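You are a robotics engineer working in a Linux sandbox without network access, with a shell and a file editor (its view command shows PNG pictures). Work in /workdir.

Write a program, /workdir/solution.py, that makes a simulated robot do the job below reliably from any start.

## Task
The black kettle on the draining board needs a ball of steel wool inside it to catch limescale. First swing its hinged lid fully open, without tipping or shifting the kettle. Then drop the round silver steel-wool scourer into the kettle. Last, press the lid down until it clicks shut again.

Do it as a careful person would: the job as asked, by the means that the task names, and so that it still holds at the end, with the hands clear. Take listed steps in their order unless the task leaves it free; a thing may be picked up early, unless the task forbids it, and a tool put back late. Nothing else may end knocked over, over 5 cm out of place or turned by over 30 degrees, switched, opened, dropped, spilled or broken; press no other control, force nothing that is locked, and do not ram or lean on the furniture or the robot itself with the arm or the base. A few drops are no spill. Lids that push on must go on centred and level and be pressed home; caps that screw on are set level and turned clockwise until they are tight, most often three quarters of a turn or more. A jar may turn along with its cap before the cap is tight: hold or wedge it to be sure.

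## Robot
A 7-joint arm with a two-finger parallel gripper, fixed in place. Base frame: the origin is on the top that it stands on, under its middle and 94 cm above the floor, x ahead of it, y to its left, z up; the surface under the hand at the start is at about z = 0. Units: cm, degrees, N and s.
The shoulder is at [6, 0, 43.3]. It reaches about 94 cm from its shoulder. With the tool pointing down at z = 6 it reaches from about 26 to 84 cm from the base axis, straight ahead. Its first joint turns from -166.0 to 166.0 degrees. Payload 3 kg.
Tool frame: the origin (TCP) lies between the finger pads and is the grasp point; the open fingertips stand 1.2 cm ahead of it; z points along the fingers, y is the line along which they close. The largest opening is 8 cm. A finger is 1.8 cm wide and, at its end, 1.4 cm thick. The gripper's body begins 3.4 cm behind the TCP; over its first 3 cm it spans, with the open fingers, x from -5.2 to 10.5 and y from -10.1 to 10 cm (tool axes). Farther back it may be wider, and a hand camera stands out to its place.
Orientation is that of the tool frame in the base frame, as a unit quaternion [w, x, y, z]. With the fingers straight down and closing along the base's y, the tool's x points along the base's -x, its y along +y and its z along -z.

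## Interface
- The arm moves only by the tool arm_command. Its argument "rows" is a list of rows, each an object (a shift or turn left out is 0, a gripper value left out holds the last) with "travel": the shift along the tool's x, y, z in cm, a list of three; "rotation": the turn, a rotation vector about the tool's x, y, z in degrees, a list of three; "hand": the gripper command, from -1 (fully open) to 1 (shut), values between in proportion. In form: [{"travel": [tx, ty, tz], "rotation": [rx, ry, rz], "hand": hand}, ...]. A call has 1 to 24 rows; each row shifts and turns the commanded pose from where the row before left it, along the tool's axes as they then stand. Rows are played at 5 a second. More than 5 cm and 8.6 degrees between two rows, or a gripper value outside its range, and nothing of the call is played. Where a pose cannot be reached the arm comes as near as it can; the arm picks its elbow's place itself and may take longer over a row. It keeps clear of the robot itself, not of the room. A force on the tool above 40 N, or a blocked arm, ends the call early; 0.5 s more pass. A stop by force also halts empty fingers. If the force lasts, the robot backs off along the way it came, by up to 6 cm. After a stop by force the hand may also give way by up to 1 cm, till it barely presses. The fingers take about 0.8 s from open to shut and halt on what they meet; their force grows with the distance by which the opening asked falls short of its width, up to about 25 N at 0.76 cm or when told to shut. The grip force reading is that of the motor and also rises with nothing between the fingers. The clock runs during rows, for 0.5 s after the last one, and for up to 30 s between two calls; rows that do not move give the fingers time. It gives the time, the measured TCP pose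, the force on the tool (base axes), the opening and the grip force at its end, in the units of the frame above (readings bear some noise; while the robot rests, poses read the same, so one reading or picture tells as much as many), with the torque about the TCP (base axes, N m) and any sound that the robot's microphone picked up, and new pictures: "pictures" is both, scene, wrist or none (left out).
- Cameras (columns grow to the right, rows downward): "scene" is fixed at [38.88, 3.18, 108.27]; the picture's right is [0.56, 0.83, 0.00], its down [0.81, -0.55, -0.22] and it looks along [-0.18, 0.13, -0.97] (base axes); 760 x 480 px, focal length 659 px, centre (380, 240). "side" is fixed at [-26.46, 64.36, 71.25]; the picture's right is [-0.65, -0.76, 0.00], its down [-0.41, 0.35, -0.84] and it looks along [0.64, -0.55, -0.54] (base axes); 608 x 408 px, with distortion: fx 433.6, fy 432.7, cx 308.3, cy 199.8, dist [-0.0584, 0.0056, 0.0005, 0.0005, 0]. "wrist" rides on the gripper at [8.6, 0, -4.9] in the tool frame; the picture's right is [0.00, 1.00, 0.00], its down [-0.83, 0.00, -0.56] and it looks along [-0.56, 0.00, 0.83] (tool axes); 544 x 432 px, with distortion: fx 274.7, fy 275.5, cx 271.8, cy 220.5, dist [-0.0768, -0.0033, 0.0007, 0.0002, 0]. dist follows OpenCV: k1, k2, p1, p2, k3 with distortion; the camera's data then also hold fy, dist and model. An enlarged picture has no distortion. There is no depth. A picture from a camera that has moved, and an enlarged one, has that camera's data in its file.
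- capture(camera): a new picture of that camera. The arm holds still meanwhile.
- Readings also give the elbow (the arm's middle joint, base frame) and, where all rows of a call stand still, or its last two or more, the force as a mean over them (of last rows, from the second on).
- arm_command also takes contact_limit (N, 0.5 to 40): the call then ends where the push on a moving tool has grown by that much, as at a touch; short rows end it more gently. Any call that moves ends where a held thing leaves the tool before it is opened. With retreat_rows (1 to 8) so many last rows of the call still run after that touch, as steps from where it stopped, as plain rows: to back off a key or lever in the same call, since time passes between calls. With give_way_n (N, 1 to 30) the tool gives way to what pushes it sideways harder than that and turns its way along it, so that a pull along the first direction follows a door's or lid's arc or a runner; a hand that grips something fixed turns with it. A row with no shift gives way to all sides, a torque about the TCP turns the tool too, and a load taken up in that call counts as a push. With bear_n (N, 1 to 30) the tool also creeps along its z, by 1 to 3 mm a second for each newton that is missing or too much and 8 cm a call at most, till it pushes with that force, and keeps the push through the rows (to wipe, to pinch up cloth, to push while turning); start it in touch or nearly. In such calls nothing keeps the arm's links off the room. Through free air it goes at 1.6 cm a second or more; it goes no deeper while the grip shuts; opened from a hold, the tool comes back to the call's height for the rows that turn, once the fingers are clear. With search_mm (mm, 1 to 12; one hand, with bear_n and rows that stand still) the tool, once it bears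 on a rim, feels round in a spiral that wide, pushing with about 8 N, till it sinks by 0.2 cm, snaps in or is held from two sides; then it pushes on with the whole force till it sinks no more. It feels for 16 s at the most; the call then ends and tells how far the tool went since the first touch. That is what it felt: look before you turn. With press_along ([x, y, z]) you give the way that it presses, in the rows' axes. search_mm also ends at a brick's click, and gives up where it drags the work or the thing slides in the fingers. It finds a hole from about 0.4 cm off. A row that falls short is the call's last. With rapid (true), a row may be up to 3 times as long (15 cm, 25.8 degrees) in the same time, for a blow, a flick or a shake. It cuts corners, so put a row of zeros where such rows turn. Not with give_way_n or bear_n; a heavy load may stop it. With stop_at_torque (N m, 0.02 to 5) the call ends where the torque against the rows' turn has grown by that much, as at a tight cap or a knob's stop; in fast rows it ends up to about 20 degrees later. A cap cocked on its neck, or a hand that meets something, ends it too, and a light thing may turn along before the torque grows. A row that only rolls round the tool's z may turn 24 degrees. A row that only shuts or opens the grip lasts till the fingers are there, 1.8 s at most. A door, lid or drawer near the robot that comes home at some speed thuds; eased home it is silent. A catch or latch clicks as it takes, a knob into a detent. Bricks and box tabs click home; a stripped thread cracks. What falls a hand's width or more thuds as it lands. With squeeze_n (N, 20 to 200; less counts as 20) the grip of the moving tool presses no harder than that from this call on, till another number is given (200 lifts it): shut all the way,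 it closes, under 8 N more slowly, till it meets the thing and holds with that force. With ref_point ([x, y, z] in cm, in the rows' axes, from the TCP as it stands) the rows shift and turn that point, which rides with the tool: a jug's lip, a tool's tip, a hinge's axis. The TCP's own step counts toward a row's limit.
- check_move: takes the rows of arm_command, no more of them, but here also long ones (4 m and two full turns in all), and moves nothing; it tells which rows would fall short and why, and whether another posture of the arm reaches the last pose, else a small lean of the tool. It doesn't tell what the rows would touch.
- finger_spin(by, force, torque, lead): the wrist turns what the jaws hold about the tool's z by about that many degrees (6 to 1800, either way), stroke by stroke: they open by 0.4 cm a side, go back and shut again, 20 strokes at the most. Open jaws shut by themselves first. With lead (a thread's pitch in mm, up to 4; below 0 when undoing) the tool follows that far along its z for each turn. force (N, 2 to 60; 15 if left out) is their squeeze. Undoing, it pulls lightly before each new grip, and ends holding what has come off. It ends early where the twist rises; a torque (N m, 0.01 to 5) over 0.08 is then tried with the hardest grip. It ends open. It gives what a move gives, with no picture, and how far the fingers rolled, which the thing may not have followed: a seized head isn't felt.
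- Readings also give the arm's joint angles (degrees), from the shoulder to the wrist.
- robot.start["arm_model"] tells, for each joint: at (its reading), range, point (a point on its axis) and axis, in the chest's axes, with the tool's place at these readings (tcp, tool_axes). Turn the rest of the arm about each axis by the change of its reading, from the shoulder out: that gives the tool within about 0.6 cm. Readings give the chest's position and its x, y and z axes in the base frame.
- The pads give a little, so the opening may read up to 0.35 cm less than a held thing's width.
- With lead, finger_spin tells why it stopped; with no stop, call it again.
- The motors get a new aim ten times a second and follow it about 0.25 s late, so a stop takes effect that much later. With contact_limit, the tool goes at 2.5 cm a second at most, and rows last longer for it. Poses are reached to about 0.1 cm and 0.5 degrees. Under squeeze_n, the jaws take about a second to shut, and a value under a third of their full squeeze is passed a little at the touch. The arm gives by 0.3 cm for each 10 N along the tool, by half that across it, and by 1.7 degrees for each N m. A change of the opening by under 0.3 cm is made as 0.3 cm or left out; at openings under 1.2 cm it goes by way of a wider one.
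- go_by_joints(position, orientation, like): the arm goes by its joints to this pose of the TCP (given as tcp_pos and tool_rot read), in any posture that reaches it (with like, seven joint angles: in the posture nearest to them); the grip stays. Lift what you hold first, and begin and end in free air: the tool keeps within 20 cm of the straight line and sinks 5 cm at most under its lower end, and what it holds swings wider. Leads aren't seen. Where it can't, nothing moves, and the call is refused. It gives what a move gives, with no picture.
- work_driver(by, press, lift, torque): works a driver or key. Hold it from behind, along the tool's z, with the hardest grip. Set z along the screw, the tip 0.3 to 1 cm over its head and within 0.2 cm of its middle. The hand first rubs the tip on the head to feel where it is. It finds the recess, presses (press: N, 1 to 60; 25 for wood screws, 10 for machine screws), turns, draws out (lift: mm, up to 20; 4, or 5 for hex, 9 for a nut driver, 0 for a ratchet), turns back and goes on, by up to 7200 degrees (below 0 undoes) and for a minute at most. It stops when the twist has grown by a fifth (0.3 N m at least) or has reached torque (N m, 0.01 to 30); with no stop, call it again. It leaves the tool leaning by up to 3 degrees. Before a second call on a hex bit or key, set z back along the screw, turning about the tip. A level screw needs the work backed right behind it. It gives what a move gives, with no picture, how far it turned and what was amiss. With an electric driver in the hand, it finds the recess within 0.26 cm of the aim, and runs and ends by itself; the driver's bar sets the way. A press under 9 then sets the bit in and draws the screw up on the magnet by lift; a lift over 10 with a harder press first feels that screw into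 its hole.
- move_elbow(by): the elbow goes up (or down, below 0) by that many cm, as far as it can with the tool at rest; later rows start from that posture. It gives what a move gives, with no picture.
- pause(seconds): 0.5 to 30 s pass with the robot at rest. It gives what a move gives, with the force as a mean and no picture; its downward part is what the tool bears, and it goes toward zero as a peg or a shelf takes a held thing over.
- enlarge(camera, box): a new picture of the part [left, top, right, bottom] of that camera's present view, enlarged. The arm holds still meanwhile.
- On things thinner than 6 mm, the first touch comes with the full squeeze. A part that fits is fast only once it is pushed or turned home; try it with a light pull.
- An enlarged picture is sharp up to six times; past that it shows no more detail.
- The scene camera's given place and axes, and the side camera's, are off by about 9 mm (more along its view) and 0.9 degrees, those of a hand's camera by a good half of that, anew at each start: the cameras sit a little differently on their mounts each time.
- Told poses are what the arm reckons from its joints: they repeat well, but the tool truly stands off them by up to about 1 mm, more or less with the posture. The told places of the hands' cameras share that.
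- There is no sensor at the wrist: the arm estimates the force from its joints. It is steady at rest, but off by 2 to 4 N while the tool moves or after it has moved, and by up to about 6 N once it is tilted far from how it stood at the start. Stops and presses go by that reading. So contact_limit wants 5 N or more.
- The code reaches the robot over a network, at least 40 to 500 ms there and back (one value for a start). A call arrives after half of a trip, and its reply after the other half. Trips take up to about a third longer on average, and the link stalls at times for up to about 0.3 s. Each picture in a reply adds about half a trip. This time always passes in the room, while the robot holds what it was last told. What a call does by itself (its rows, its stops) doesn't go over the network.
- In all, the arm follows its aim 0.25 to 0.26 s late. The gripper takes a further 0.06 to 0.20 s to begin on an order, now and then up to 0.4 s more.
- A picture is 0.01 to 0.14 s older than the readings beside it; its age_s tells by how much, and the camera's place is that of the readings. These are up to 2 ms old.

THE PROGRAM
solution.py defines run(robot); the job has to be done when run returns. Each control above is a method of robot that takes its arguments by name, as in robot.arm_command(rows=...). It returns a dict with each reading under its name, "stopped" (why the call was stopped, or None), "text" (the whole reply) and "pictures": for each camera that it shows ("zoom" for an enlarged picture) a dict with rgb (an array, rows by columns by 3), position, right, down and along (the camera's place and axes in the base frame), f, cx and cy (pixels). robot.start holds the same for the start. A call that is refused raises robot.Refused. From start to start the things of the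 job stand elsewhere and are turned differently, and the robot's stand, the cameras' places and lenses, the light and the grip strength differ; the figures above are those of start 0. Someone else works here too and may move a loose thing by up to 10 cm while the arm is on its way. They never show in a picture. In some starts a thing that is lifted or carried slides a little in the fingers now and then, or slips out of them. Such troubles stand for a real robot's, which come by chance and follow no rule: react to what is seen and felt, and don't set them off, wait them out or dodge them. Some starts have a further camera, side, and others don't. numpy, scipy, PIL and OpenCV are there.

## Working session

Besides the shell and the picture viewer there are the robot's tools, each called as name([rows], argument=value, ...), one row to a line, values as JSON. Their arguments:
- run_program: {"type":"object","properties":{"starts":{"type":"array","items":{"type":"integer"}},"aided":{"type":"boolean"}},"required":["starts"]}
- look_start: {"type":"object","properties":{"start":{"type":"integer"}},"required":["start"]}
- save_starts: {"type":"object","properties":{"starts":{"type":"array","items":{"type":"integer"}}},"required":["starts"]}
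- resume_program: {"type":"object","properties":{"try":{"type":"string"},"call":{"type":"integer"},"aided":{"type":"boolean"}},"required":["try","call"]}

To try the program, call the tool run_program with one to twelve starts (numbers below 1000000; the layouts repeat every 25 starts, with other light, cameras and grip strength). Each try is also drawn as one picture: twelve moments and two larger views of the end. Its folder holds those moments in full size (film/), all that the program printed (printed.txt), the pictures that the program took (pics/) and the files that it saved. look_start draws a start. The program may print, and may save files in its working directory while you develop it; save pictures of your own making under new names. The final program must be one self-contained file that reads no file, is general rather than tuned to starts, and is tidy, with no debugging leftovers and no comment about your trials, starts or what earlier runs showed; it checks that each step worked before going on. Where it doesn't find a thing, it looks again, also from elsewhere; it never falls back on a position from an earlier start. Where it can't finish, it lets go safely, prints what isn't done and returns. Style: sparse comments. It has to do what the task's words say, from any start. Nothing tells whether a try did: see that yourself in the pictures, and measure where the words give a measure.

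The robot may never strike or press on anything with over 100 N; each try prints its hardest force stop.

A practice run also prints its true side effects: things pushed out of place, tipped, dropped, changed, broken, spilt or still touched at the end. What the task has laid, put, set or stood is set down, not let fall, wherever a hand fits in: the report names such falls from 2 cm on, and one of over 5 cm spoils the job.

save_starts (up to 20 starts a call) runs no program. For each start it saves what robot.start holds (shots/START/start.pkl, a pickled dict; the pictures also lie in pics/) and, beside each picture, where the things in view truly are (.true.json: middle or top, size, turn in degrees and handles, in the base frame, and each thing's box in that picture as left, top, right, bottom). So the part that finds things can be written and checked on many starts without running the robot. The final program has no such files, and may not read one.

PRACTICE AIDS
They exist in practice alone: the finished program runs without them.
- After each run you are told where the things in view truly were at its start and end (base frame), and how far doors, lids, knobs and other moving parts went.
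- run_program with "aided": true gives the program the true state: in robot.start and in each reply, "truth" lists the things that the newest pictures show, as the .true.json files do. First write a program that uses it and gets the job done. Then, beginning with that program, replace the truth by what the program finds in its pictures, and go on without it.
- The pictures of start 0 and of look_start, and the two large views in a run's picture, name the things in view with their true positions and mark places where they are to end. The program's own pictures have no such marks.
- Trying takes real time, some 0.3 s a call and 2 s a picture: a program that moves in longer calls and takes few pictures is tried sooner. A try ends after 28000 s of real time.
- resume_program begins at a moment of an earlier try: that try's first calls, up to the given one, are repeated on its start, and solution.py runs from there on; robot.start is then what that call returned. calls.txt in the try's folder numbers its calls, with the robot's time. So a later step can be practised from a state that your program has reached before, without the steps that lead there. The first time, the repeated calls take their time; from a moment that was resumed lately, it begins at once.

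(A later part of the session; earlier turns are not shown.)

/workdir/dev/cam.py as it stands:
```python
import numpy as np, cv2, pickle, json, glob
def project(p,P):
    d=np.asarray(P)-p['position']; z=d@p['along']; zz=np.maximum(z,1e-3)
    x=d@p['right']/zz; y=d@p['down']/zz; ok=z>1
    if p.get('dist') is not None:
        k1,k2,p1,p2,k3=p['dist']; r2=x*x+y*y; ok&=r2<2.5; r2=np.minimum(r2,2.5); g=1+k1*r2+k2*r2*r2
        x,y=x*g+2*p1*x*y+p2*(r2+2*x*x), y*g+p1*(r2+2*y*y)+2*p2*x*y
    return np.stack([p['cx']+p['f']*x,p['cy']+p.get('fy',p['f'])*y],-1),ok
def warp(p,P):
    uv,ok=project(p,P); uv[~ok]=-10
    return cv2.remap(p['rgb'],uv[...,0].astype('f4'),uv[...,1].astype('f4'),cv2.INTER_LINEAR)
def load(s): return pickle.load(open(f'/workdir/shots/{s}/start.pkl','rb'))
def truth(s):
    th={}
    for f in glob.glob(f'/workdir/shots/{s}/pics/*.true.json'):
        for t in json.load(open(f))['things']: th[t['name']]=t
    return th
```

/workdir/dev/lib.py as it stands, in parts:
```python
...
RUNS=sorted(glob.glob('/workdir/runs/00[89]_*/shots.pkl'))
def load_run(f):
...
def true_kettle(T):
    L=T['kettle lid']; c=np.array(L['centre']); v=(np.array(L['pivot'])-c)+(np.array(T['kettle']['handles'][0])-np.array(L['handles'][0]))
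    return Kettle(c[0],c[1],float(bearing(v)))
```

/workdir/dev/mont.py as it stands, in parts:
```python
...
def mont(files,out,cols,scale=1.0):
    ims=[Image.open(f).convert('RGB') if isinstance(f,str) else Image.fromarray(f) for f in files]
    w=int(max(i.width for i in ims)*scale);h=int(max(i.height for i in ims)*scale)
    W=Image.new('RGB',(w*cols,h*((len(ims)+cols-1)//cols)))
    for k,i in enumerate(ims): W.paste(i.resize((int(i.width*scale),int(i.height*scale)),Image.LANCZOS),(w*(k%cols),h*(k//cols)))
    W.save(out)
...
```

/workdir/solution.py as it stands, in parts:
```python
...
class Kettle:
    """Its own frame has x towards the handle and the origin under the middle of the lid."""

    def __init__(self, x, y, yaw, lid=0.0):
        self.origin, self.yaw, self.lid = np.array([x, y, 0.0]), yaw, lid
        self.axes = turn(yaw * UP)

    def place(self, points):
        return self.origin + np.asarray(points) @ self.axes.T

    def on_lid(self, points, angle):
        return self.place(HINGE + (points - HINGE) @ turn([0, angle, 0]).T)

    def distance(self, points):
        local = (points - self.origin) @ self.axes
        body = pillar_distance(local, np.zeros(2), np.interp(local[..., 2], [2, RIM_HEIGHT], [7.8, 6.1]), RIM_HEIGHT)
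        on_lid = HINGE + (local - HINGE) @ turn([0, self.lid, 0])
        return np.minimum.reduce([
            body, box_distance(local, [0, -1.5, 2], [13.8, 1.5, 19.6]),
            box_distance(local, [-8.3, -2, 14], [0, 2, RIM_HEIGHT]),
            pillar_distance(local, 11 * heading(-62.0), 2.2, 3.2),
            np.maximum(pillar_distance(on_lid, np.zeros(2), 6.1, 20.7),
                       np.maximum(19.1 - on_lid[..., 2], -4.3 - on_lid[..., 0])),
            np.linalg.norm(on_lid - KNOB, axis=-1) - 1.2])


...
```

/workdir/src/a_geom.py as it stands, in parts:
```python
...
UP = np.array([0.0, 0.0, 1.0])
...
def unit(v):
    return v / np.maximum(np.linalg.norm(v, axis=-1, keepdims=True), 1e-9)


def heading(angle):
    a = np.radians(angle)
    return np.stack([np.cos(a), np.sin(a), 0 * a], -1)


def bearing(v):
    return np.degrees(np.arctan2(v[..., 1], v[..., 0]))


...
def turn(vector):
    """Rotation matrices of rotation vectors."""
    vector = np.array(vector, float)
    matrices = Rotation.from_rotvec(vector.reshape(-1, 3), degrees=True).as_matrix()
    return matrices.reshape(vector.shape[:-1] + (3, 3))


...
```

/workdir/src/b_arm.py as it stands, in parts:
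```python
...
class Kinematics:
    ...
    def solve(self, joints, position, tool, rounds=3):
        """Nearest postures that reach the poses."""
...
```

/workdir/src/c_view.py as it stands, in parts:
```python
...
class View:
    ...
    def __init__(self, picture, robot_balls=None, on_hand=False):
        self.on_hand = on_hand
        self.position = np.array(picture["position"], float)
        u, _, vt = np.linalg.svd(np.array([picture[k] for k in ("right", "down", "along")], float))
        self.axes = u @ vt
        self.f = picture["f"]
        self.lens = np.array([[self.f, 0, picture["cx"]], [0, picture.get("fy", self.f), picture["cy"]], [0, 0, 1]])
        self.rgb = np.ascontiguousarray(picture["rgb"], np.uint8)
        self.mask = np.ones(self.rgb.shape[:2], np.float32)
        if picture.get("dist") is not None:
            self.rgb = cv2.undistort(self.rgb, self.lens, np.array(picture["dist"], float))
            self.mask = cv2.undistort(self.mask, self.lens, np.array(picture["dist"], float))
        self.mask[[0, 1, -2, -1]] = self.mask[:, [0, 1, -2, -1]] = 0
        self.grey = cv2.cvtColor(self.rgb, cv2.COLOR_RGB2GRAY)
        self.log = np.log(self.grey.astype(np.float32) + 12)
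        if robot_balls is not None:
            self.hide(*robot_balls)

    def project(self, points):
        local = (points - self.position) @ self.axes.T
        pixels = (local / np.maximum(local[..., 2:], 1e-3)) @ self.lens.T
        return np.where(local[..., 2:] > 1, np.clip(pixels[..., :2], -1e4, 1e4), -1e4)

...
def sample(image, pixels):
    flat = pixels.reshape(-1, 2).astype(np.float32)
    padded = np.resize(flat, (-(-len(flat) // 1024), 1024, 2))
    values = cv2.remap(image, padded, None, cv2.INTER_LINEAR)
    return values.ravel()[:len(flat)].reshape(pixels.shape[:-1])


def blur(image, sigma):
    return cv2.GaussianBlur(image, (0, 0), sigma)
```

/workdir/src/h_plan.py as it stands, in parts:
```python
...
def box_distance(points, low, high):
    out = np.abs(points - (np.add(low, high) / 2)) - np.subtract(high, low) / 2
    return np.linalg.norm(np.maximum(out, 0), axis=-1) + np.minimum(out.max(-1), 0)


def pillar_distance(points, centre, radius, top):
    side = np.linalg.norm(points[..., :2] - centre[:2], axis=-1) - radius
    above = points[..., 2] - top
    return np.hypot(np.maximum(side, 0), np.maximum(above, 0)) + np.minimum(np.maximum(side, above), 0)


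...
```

View /workdir/pics/a.png

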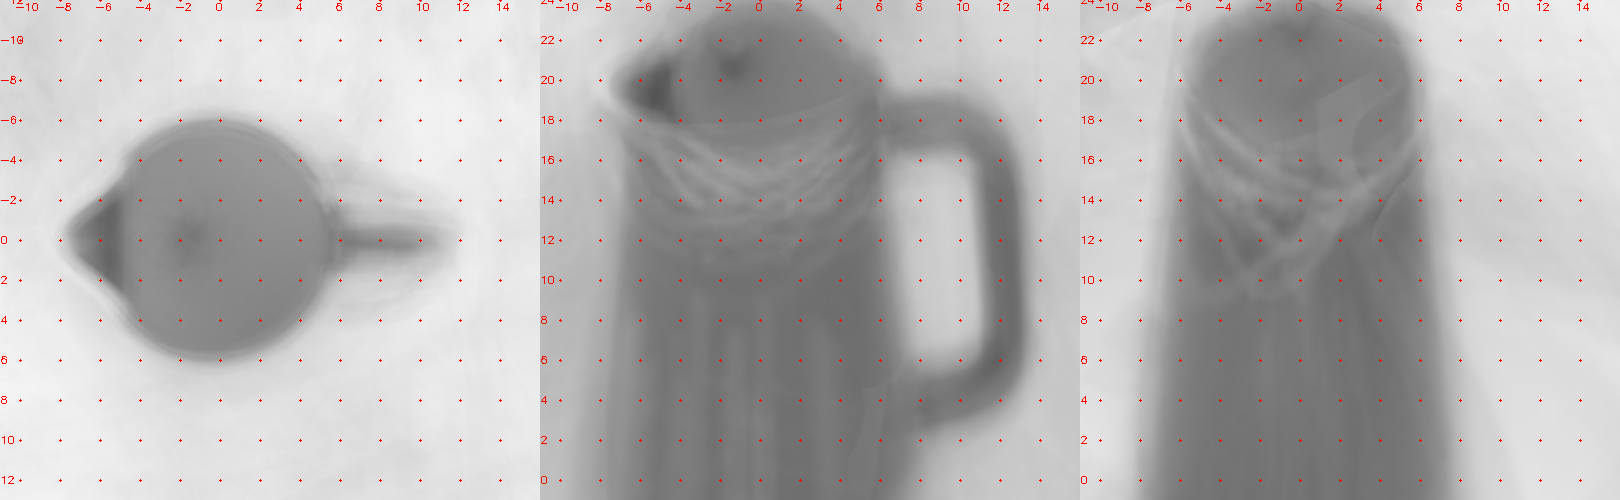

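```bash
cd /workdir; python3 - <<'E'
s=open('/workdir/src/c_view.py').read()
s=s.replace("""        self.position = np.array(picture["position"], float)
        u, _, vt = np.linalg.svd(np.array([picture[k] for k in ("right", "down", "along")], float))
        self.axes = u @ vt
""","""        u, _, vt = np.linalg.svd(np.array([picture[k] for k in ("right", "down", "along")], float))
        self.told = np.array(picture["position"], float), u @ vt
        self.position, self.axes = self.told
""")
s=s.replace("""    def project(self, points):""","""    def remount(self, mount):
        \"\"\"Corrects a hand camera by a shift and a turn in its own axes.\"\"\"
        if self.on_hand:
            self.position, self.axes = self.told[0] + mount[:3] @ self.told[1], turn(mount[3:]) @ self.told[1]
        return self

    def project(self, points):""")
s=s.replace("""        self.log =""","""        self.smooth = blur(self.grey.astype(np.float32), 0.7)
        self.log =""")
s+='''
def contrast(view, points, normals, step):
    """How much brighter it is outside an outline than inside, from 0 to 1, and where that can be seen."""
    inner, outer = view.project(points - step * normals), view.project(points + step * normals)
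    seen = (sample(view.mask, inner) > 0.9) & (sample(view.mask, outer) > 0.9)
    return np.clip((sample(view.log, outer) - sample(view.log, inner)) / 0.6, 0, 1) * seen, seen


def edges_near(view, points, normals, reach):
    """Finds the dark-to-bright edge within `reach` pixels of each outline point."""
    pixels = view.project(points)
    outward = unit(view.project(points + 0.1 * normals) - pixels)
    offsets = np.arange(-reach - 1, reach + 1.1, 0.5)
    line = pixels[:, None] + offsets[:, None] * outward[:, None]
    profile = sample(view.smooth, line)
    slope = np.gradient(profile, axis=1)
    rise = slope / (np.minimum.accumulate(profile[:, ::-1], axis=1)[:, ::-1] + 25)
    k = 2 + np.argmax((rise * np.exp(-0.5 * (offsets / reach) ** 2))[:, 2:-2], axis=1)
    row = np.arange(len(k))
    weights = np.maximum(slope[row[:, None], k[:, None] + np.arange(-2, 3)], 1e-6) ** 2
    offset = offsets[k] + weights @ np.arange(-1, 1.1, 0.5) / weights.sum(1)
    seen = sample(view.mask, line).min(1) > 0.9
    return pixels + offset[:, None] * outward, outward, seen & (rise[row, k] > 0.035), seen

'''
open('/workdir/src/c_view.py','w').write(s)
E
cat > src/e_kettle.py <<'E'

# ---------------------------------------------------------------- the kettle

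BOTTLE_RADIUS, BOTTLE_HEIGHT = 4.2, 22.0
RIM_HEIGHT = 19.6
HINGE = np.array([5.85, 0.0, 19.9])
KNOB = np.array([-1.6, 0.0, 22.2])
OPEN = 82.0
LID = np.array([5.9, 19.9, -4.3])                 # radius, height, x of the straight front edge
BODY = np.array([[7.7, 1.0], [6.0, 19.3]])        # radius and height at the foot and under the rim
MOUTH = np.array([[5.55, 19.6]])
SPOUT = np.array([[-4.6, 3.3, 19.6], [-5.5, 2.2, 19.6], [-6.5, 1.3, 19.6], [-7.2, 0.5, 19.6]])
HANDLE = np.array([[7.0, 17.8], [9.8, 17.7], [11.2, 16.6], [11.8, 14.5], [12.2, 7.0], [11.3, 4.9], [8.5, 4.0]])
HANDLE_RADIUS = np.array([1.1, 1.1])


def ring(radius, height, angles):
    """Points on a level circle, with their tangents and outward directions."""
    out = heading(np.array(angles, float))
    return radius * out + height * UP, np.cross(UP, out), out


def chain(corners, count):
    """Points and tangents along a line through the corners."""
    shares = (np.arange(count) + 0.5)[:, None] / count
    points = np.vstack([a + shares * (b - a) for a, b in zip(corners, corners[1:])])
    return points, np.repeat(unit(np.diff(corners, axis=0)), count, axis=0)


class Kettle:
    """Its own frame has x towards the handle and the origin under the middle of the lid."""

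    def __init__(self, x, y, yaw, lid=0.0):
        self.origin, self.yaw, self.lid = np.array([x, y, 0.0]), yaw, lid
        self.axes = turn(yaw * UP)

    @property
    def state(self):
        return np.array([*self.origin[:2], self.yaw, self.lid])

    def place(self, points):
        return self.origin + np.asarray(points) @ self.axes.T

    def knob(self, angle):
        return self.place(HINGE + turn([0, angle, 0]) @ (KNOB - HINGE))

    def distance(self, points):
        local = (points - self.origin) @ self.axes
        body = pillar_distance(local, np.zeros(2), np.interp(local[..., 2], [2, RIM_HEIGHT], [7.8, 6.1]), RIM_HEIGHT)
        on_lid = HINGE + (local - HINGE) @ turn([0, self.lid, 0])
        return np.minimum.reduce([
            body, box_distance(local, [0, -1.5, 2], [13.6, 1.5, 19.2]),
            box_distance(local, [-8.3, -2, 14], [0, 2, RIM_HEIGHT]),
            pillar_distance(local, 11 * heading(-62.0), 2.2, 3.2),
            np.maximum(pillar_distance(on_lid, np.zeros(2), 6.0, 20.7),
                       np.maximum(19.1 - on_lid[..., 2], LID[2] - on_lid[..., 0])),
            np.linalg.norm(on_lid - KNOB, axis=-1) - 1.2])

    def parts(self, eye):
        """Points and outward normals of each part's edge, as seen from `eye`."""
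        eye = (eye - self.origin) @ self.axes
        swing, sides = turn([0, self.lid, 0]), (-1, 1)
        reach = np.degrees(np.arccos(LID[2] / LID[0]))
        arc = ring(LID[0], LID[1], np.linspace(-reach, reach, 48))
        front = chain(arc[0][[-1, 0]], 12) + (np.tile([-1.0, 0, 0], (12, 1)),)
        lid = [np.vstack(v) for v in zip(arc, front)]
        parts = {"lid": (HINGE + (lid[0] - HINGE) @ swing.T, lid[1] @ swing.T, lid[2] @ swing.T),
                 "foot": ring(*BODY[0], np.arange(0, 360, 10)),
                 "mouth": ring(*MOUTH[0], np.linspace(-125, 125, 30))}
        slope = (BODY[0, 0] - BODY[1, 0]) / (BODY[1, 1] - BODY[0, 1])
        spread = np.degrees(np.arccos(np.clip((BODY[0, 0] - slope * (eye[2] - BODY[0, 1])) / np.hypot(*eye[:2]), -1, 1)))
        flanks = []
        for side in sides:
            out = heading(bearing(eye) + side * spread)
            flanks.append(chain(BODY[:, :1] * out + BODY[:, 1:] * UP, 12) + (np.tile(out, (12, 1)),))
        parts["flank"] = [np.vstack(v) for v in zip(*flanks)]
        spout, along = chain(np.vstack([SPOUT, SPOUT[::-1] * [1, -1, 1]]), 3)
        parts["spout"] = spout, along, np.cross(along, UP)
        middle, along = chain(np.insert(HANDLE, 1, 0, axis=1), 4)
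        across = unit(np.cross(along, middle - eye))
        radii = HANDLE_RADIUS[[0, 1, 0]]
        offset = across * radii ** 2 / np.linalg.norm(across * radii, axis=1, keepdims=True)
        parts["handle"] = np.vstack([middle + offset, middle - offset]), np.vstack([along] * 2), np.vstack([across, -across])
        edges = {}
        for name, (points, along, out) in parts.items():
            normals = unit(np.cross(along, points - eye))
            normals *= np.where((normals * out).sum(1, keepdims=True) < 0, -1, 1)
            edges[name] = self.place(points), normals @ self.axes.T
        return edges

    def outline(self, view):
        """All edge points with their normals, and which of them `view` should show as dark to bright."""
        parts = self.parts(view.position)
        pixels = {name: view.project(points) for name, (points, _) in parts.items()}
        rim = view.project(self.place(np.vstack([ring(*BODY[1], np.arange(0, 360, 15))[0], [-8.2, 0, RIM_HEIGHT]])))
        lid, dark = np.zeros((2,) + view.grey.shape, np.uint8)
        tube = pixels["handle"].reshape(2, -1, 2)
        hulls = [np.vstack([pixels["foot"], rim[:-1]]), rim, pixels["lid"]]
        for hull in hulls + [tube[:, k:k + 2].reshape(4, 2) for k in range(tube.shape[1] - 1)]:
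            cv2.fillConvexPoly(dark, cv2.convexHull((hull * 8).astype(np.int32)), 1, shift=3)
        cv2.fillConvexPoly(lid, cv2.convexHull((pixels["lid"] * 8).astype(np.int32)), 1, shift=3)
        shown = []
        for name, (points, normals) in parts.items():
            cover = lid if name in ("mouth", "spout") else dark
            free = sample(cover, view.project(points + 0.35 * normals)) == 0
            if name == "mouth":
                free &= self.lid > 30
            shown.append(free)
        return *(np.vstack(v) for v in zip(*parts.values())), np.concatenate(shown)

    def points(self, view):
        return np.vstack([points for points, _ in self.parts(view.position).values()])


def fit_kettle(views, kettle, mount, free_mount, free_lid, reaches=(12, 8, 5, 3, 2.5, 2.5)):
    """Fits the kettle's outline to the edges in hand camera views.

    Returns the kettle, the camera's mount and the share of the outline that lies on an edge.
    """
    start = np.r_[kettle.state, mount]
    sigma = np.r_[5, 5, 20, 10 * free_lid, np.array([0.4, 0.4, 0.6, 0.5, 0.5, 0.5]) * free_mount]
    free, values, share = np.flatnonzero(sigma), start.copy(), 0.0
    for reach in reaches:
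        found, visible = [], 0
        for view in views:
            points, normals, shown = Kettle(*values[:4]).outline(view.remount(values[4:]))
            edges, outward, good, seen = edges_near(view, points, normals, reach)
            found.append((view, edges, outward, good & shown))
            visible += (seen & shown).sum()

        def misses(trial):
            model = Kettle(*trial[:4])
            return np.concatenate([((view.remount(trial[4:]).project(model.points(view)) - edges) * outward).sum(1)[use]
                                   for view, edges, outward, use in found])

        miss = misses(values)
        if len(miss) < 30:
            return kettle, mount, 0.0
        jac = np.stack([(misses(values + 0.01 * np.eye(10)[k]) - miss) / 0.01 for k in free], 1)
        step, prior = np.zeros(len(free)), 1 / sigma[free] ** 2
        for _ in range(5):
            weights = 0.3 / (1 + ((miss + jac @ step) / (0.25 * reach)) ** 2) ** 2
            step = -np.linalg.solve(jac.T * weights @ jac + np.diag(prior),
                                    jac.T @ (weights * miss) + prior * (values - start)[free])
        values[free] += step
        share = (abs(miss + jac @ step) < 1.2).sum() / max(visible, 60)
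    for view in views:
        view.remount(values[4:])
    return Kettle(*values[:4]), values[4:], share

E
cat > dev/t_fit.py <<'E'
from lib import *
import time
def draw(v,k):
    im=v.rgb.copy(); p,n,sh=k.outline(v); px=v.project(p); c=px.mean(0); x0,y0=np.clip(c-[130,110],0,[284,212]).astype(int)
    im=cv2.resize(im[y0:y0+220,x0:x0+260],None,fx=2,fy=2,interpolation=cv2.INTER_CUBIC)
    for u in px[sh]: cv2.circle(im,tuple((((u-[x0,y0]+.5)*2-.5)*4).astype(int)),4,(255,0,0),-1,shift=2)
    return im
if __name__=='__main__':
    ims=[]
    for f in RUNS:
        s,A,T,K=load_run(f); V=[v for v in A if v.tag=='kettle']; k0=true_kettle(T); t=time.time()
        k,m,sh=fit_kettle(V,Kettle(*(k0.state+[.5,-.5,4,0])),np.zeros(6),1,0)
        print(s,(k.state-k0.state).round(2),m.round(2),round(sh,2),round(time.time()-t,1))
        if s in (22,6,25): ims+=[draw(v,k) for v in V[:3]]
    mont(ims,'/workdir/pics/a.png',3,0.9)
E
cd dev; python3 t_fit.py
```

```text
22 [ 0.17 -0.27 -0.36  0.  ] [ 0.2  -0.13  0.3   0.11 -0.09  0.14] 0.59 0.2
6 [-0.34  0.14  0.36  0.  ] [ 0.44 -0.53 -0.13  0.38 -0.22 -0.07] 0.53 0.2
9 [0.14 0.34 0.67 0.  ] [-0.   -0.09  0.6   0.03  0.19  0.29] 0.53 0.2
25 [ 0.24 -0.24  0.75  0.  ] [-0.47  0.06  0.57  0.54  0.42  0.12] 0.55 0.2
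28 [-0.42  0.14  0.26  0.  ] [-0.32 -0.06 -0.89 -0.02  0.34 -0.  ] 0.66 0.2
32 [ 0.25 -0.19  0.38  0.  ] [-0.07 -0.52 -0.2  -0.02 -0.14  0.11] 0.57 0.2
35 [ 0.36  0.06 -0.15  0.  ] [-0.22 -0.15  0.38  0.06  0.09  0.16] 0.61 0.2
38 [0.17 0.35 0.32 0.  ] [ 0.25 -0.38 -0.02  0.01  0.21 -0.35] 0.58 0.2
41 [-0.29 -0.14  0.37  0.  ] [ 0.25 -0.27  0.86  0.11 -0.29 -0.13] 0.57 0.2
42 [-0.28 -0.08  0.38  0.  ] [-0.28 -0.12  0.59  0.37  0.02 -0.02] 0.59 0.2
43 [0.34 0.09 0.05 0.  ] [ 0.11 -0.31 -0.02  0.76  0.13  0.09] 0.62 0.2
44 [-0.17  0.38 -0.25  0.  ] [ 0.3  -0.04  0.27  0.07 -0.28 -0.11] 0.56 0.2
49 [0.16 0.38 0.69 0.  ] [-0.05 -0.49  0.44  0.05  0.14 -0.14] 0.51 0.2
```

View /workdir/pics/a.png

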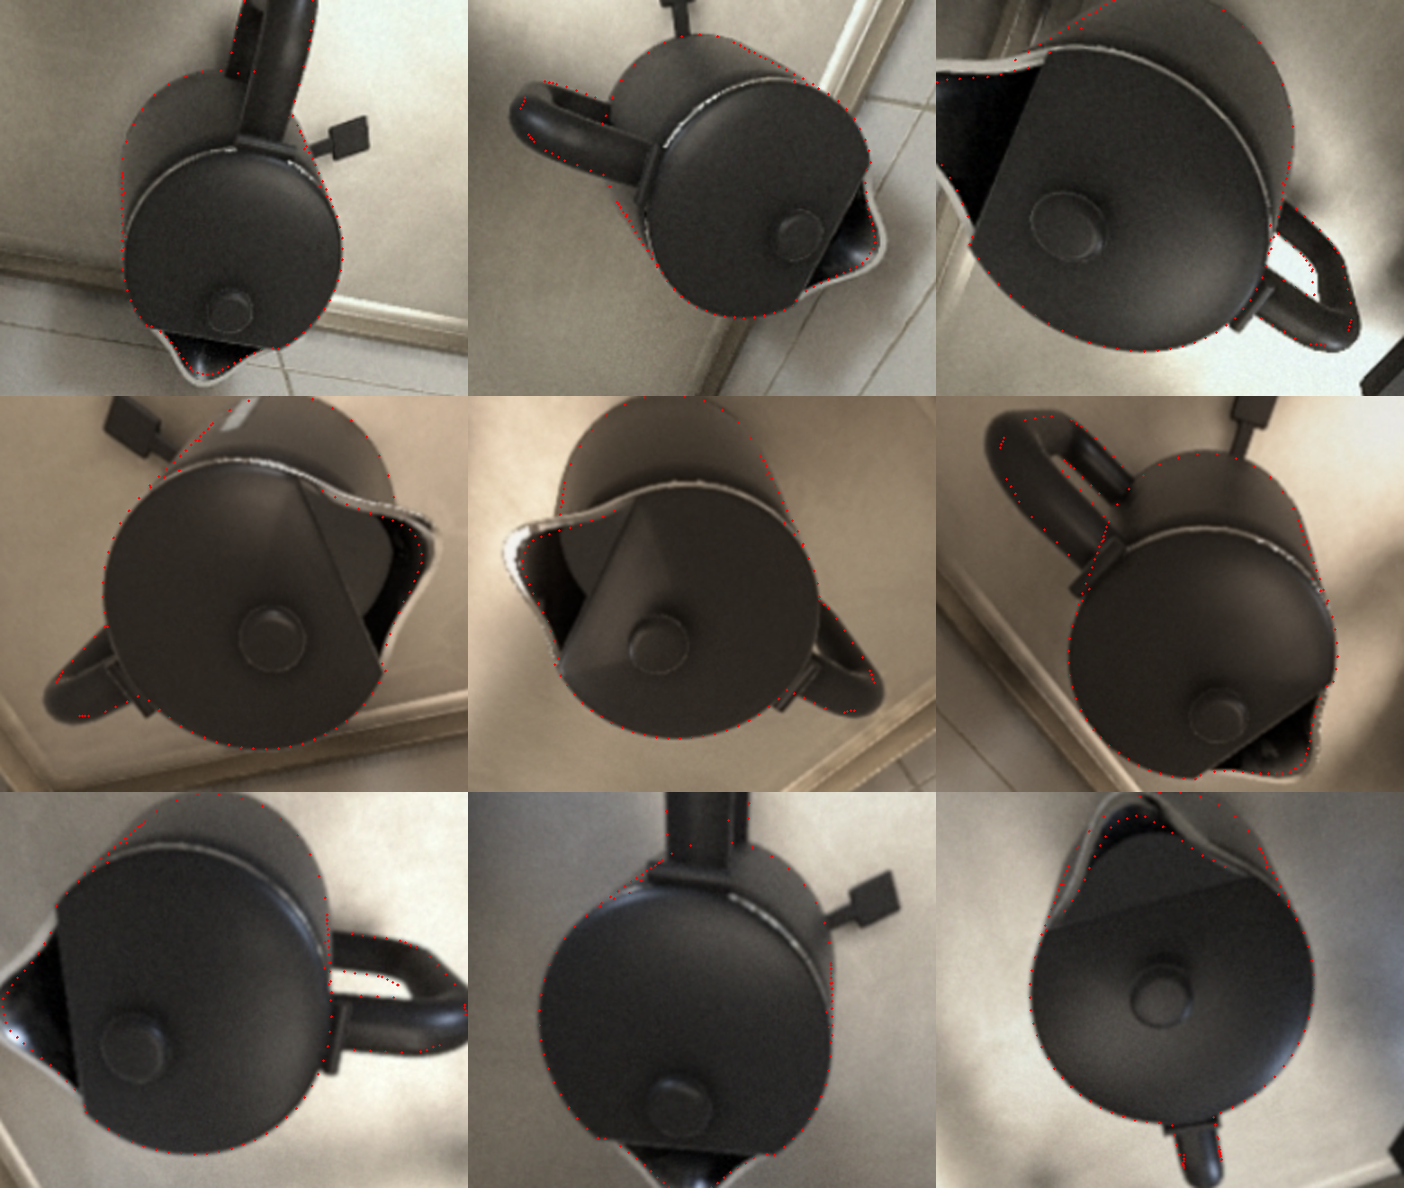

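```bash
cd /workdir; ls -la src dev; wc -l src/*.py; cat src/a_geom.py src/b_arm.py src/c_view.py
```

```text
dev:
total 76
drwxr-xr-x 2 agent agent 4096 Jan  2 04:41 .
drwxr-xr-x 8 agent agent 4096 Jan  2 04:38 ..
-rw-r--r-- 1 agent agent 2369 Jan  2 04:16 base.py
-rw-r--r-- 1 agent agent  845 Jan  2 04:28 cam.py
-rw-r--r-- 1 agent agent  624 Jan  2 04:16 e1.py
-rw-r--r-- 1 agent agent 1427 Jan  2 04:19 e2.py
-rw-r--r-- 1 agent agent 2484 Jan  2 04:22 e3.py
-rw-r--r-- 1 agent agent  839 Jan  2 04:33 e4.py
-rw-r--r-- 1 agent agent 1747 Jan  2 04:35 gather.py
-rw-r--r-- 1 agent agent 1493 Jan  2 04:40 lib.py
-rw-r--r-- 1 agent agent  260 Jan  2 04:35 mk.py
-rw-r--r-- 1 agent agent  549 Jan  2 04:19 mont.py
-rw-r--r-- 1 agent agent 2034 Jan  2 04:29 ov.py
-rw-r--r-- 1 agent agent  815 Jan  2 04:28 room.py
-rw-r--r-- 1 agent agent  799 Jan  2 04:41 t_fit.py
-rw-r--r-- 1 agent agent 1275 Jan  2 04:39 t_plate.py
-rw-r--r-- 1 agent agent  678 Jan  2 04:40 t_route.py
-rw-r--r-- 1 agent agent 1199 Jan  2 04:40 t_shape.py
-rw-r--r-- 1 agent agent 1094 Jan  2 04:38 t_wall.py

src:
total 52
drwxr-xr-x 2 agent agent 4096 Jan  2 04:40 .
drwxr-xr-x 8 agent agent 4096 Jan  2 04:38 ..
-rw-r--r-- 1 agent agent 1722 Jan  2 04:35 a_geom.py
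-rw-r--r-- 1 agent agent 3583 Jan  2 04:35 b_arm.py
-rw-r--r-- 1 agent agent 4466 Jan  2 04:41 c_view.py
-rw-r--r-- 1 agent agent 1988 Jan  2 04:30 d_wall.py
-rw-r--r-- 1 agent agent 7701 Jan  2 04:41 e_kettle.py
-rw-r--r-- 1 agent agent 9297 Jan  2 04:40 h_plan.py
-rw-r--r-- 1 agent agent 3150 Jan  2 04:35 i_robot.py
   65 src/a_geom.py
   69 src/b_arm.py
   88 src/c_view.py
   44 src/d_wall.py
  150 src/e_kettle.py
  172 src/h_plan.py
   72 src/i_robot.py
  660 total
"""Open the kettle's lid, drop the scourer in and press the lid shut.

Lengths are in cm and angles in degrees, in the robot's base frame.
"""
import itertools

import cv2
import numpy as np
from scipy.spatial.transform import Rotation

UP = np.array([0.0, 0.0, 1.0])


class Failure(Exception):
    pass


def unit(v):
    return v / np.maximum(np.linalg.norm(v, axis=-1, keepdims=True), 1e-9)


def heading(angle):
    a = np.radians(angle)
    return np.stack([np.cos(a), np.sin(a), 0 * a], -1)


def bearing(v):
    return np.degrees(np.arctan2(v[..., 1], v[..., 0]))


def wrap(angle):
    return (angle + 180) % 360 - 180


def turn(vector):
    """Rotation matrices of rotation vectors."""
    vector = np.array(vector, float)
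    matrices = Rotation.from_rotvec(vector.reshape(-1, 3), degrees=True).as_matrix()
    return matrices.reshape(vector.shape[:-1] + (3, 3))


def turn_of(matrix):
    vectors = Rotation.from_matrix(matrix.reshape(-1, 3, 3)).as_rotvec(degrees=True)
    return vectors.reshape(matrix.shape[:-2] + (3,))


def tool_axes(yaw, lean=(0, 0, 0)):
    """Fingers down, the camera looking towards `yaw`, then leant by a level rotation vector."""
    return turn(lean) @ turn(np.multiply.outer(yaw, UP)) @ np.diag([-1.0, 1.0, -1.0])


def yaw_and_lean(axes):
    back = -axes[..., 2]
    lean = unit(np.cross(UP, back)) * np.degrees(np.arccos(np.clip(back[..., 2:], -1, 1)))
    return bearing(-(turn(-lean) @ axes)[..., 0]), lean


def pose_of(reading):
    axes = Rotation.from_quat(np.roll(reading["tool_rot"], -1)).as_matrix()
    return np.array(reading["tcp_pos"], float), axes


def balls(start, end, radius, count):
    return np.c_[np.linspace(start, end, count), np.full(count, radius)]


# ---------------------------------------------------------------- the arm's shape and reach

CAMERA_AT = np.array([8.6, 0.0, -4.9])
CAMERA_RIGHT = np.array([0.0, 1.0, 0.0])
CAMERA_ALONG = unit(np.array([-0.56, 0.0, 0.83]))
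HAND = np.vstack(
    [balls([x, -9.1, z], [x, 9.1, z], 1.2, 10) for x in (-2.1, 2.1) for z in (-4.6, -6.9, -9.2)]
    + [balls([3, 0, -10], [8, 0, -7], 1.1, 4), balls([9.4, -0.5, -6.1], [9.4, 0.5, -6.1], 2.2, 2),
       balls([0, -5.5, -12.5], [0, 5.5, -12.5], 3.3, 2), balls([0, 0, -12], [0, 0, -25], 5.0, 5)])


FINGERS = 8


def finger_balls(opening):
    shape = [(0.7, 0.4), (0.8, -0.7), (1.4, -1.8), (1.7, -2.9)]
    return np.array([[0, s * (opening / 2 + y), z, 1.0] for s in (-1, 1) for y, z in shape])


class Kinematics:
    def __init__(self, start):
        model, origin = start["arm_model"], np.array(start["chest position"], float)
        self.zero = np.array(model["at"], float)
        self.low, self.high = np.array(model["range"], float).T
        self.points = np.array(model["point"]) + origin
        self.axes = unit(np.array(model["axis"], float))
        self.tcp, self.tool = pose_of(start)
        self.shoulder = self.points[0]

    def forward(self, joints):
        """Tool pose and each joint's point and axis, for an array of postures."""
        steps = turn((joints - self.zero)[:, :, None] * self.axes)
        rot, shift = np.tile(np.eye(3), (len(joints), 1, 1)), np.zeros((len(joints), 3))
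        points, axes = [], []
        for k in range(7):
            points.append(rot @ self.points[k] + shift)
            axes.append(rot @ self.axes[k])
            rot = rot @ steps[:, k]
            shift = points[-1] - rot @ self.points[k]
        return rot @ self.tcp + shift, rot @ self.tool, np.stack(points, 1), np.stack(axes, 1)

    def solve(self, joints, position, tool, rounds=3):
        """Nearest postures that reach the poses."""
        for _ in range(rounds):
            at, rot, points, axes = self.forward(joints)
            error = np.c_[(position - at) / 30, np.radians(turn_of(tool @ rot.transpose(0, 2, 1)))]
            jac = np.concatenate([np.cross(axes, at[:, None] - points) / 30, axes], 2)
            gram = jac.transpose(0, 2, 1) @ jac + 1e-3 * np.eye(6)
            step = np.degrees(jac @ np.linalg.solve(gram, error[:, :, None]))[:, :, 0]
            joints = joints + np.clip(step, -25, 25)
        return joints

    def body(self, joints, opening):
        """Balls (x, y, z, radius) that cover the fingers, the hand and the arm, in that order."""
        at, rot, points, axes = self.forward(joints)
        own = np.vstack([finger_balls(opening), HAND])
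        elbow, wrist, along, across = points[:, 3], points[:, 4], axes[:, 4], axes[:, 5]
        links = [(wrist, 5.5), (wrist + 4 * across, 5.2), (wrist + 8 * across, 5.0),
                 (wrist + 8 * across - 7 * along, 4.0), (wrist + 7 * across - 14 * along, 4.0),
                 (wrist + 3 * across - 21 * along, 5.5), (wrist - 27 * along, 6.0),
                 (wrist - 34 * along, 6.0), (elbow + 5 * axes[:, 3], 6.5), (elbow - 5 * axes[:, 3], 6.5),
                 (points[:, 2] - 4 * axes[:, 2], 6.5), (points[:, 2] - 13 * axes[:, 2], 6.5),
                 (points[:, 2] - 22 * axes[:, 2], 6.5),
                 (points[:, 1] + 6 * axes[:, 1], 7.0), (points[:, 1] - 6 * axes[:, 1], 7.0)]
        centres = np.concatenate([at[:, None] + own[:, :3] @ rot.transpose(0, 2, 1),
                                  np.stack([c for c, _ in links], 1)], 1)
        return centres, np.r_[own[:, 3], [r for _, r in links]]


# ---------------------------------------------------------------- pictures

class View:
    """A picture without distortion, with its camera and a mask of what the robot doesn't hide."""

    def __init__(self, picture, robot_balls=None, on_hand=False):
        self.on_hand = on_hand
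        u, _, vt = np.linalg.svd(np.array([picture[k] for k in ("right", "down", "along")], float))
        self.told = np.array(picture["position"], float), u @ vt
        self.position, self.axes = self.told
        self.f = picture["f"]
        self.lens = np.array([[self.f, 0, picture["cx"]], [0, picture.get("fy", self.f), picture["cy"]], [0, 0, 1]])
        self.rgb = np.ascontiguousarray(picture["rgb"], np.uint8)
        self.mask = np.ones(self.rgb.shape[:2], np.float32)
        if picture.get("dist") is not None:
            self.rgb = cv2.undistort(self.rgb, self.lens, np.array(picture["dist"], float))
            self.mask = cv2.undistort(self.mask, self.lens, np.array(picture["dist"], float))
        self.mask[[0, 1, -2, -1]] = self.mask[:, [0, 1, -2, -1]] = 0
        self.grey = cv2.cvtColor(self.rgb, cv2.COLOR_RGB2GRAY)
        self.smooth = blur(self.grey.astype(np.float32), 0.7)
        self.log = np.log(self.grey.astype(np.float32) + 12)
        if robot_balls is not None:
            self.hide(*robot_balls)

    def remount(self, mount):
        """Corrects a hand camera by a shift and a turn in its own axes."""
        if self.on_hand:
            self.position, self.axes = self.told[0] + mount[:3] @ self.told[1], turn(mount[3:]) @ self.told[1]
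        return self

    def project(self, points):
        local = (points - self.position) @ self.axes.T
        pixels = (local / np.maximum(local[..., 2:], 1e-3)) @ self.lens.T
        return np.where(local[..., 2:] > 1, np.clip(pixels[..., :2], -1e4, 1e4), -1e4)

    def rays(self, pixels):
        return unit(np.c_[pixels, np.ones(len(pixels))] @ np.linalg.inv(self.lens).T @ self.axes)

    def hide(self, centres, radii):
        depths = (centres - self.position) @ self.axes[2]
        for pixel, radius, depth in zip(self.project(centres), radii, depths):
            if depth > radius + 2:
                cv2.circle(self.mask, tuple(int(v) for v in pixel), int(1.25 * self.f * radius / depth + 3), 0, -1)

    def warp(self, image, origin, step_u, step_v, size):
        """The image on the grid origin + u * step_u + v * step_v."""
        plane = self.lens @ self.axes @ np.c_[step_u, step_v, origin - self.position]
        out = cv2.warpPerspective(image, plane, size, flags=cv2.INTER_LINEAR | cv2.WARP_INVERSE_MAP)
        depth = plane[2, 0] * np.arange(size[0]) + plane[2, 1] * np.arange(size[1])[:, None] + plane[2, 2]
        out[depth < 3] = 0
        return out


def sample(image, pixels):
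    flat = pixels.reshape(-1, 2).astype(np.float32)
    padded = np.resize(flat, (-(-len(flat) // 1024), 1024, 2))
    values = cv2.remap(image, padded, None, cv2.INTER_LINEAR)
    return values.ravel()[:len(flat)].reshape(pixels.shape[:-1])


def blur(image, sigma):
    return cv2.GaussianBlur(image, (0, 0), sigma)


def contrast(view, points, normals, step):
    """How much brighter it is outside an outline than inside, from 0 to 1, and where that can be seen."""
    inner, outer = view.project(points - step * normals), view.project(points + step * normals)
    seen = (sample(view.mask, inner) > 0.9) & (sample(view.mask, outer) > 0.9)
    return np.clip((sample(view.log, outer) - sample(view.log, inner)) / 0.6, 0, 1) * seen, seen


def edges_near(view, points, normals, reach):
    """Finds the dark-to-bright edge within `reach` pixels of each outline point."""
    pixels = view.project(points)
    outward = unit(view.project(points + 0.1 * normals) - pixels)
    offsets = np.arange(-reach - 1, reach + 1.1, 0.5)
    line = pixels[:, None] + offsets[:, None] * outward[:, None]
    profile = sample(view.smooth, line)
    slope = np.gradient(profile, axis=1)
    rise = slope / (np.minimum.accumulate(profile[:, ::-1], axis=1)[:, ::-1] + 25)
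    k = 2 + np.argmax((rise * np.exp(-0.5 * (offsets / reach) ** 2))[:, 2:-2], axis=1)
    row = np.arange(len(k))
    weights = np.maximum(slope[row[:, None], k[:, None] + np.arange(-2, 3)], 1e-6) ** 2
    offset = offsets[k] + weights @ np.arange(-1, 1.1, 0.5) / weights.sum(1)
    seen = sample(view.mask, line).min(1) > 0.9
    return pixels + offset[:, None] * outward, outward, seen & (rise[row, k] > 0.035), seen
```

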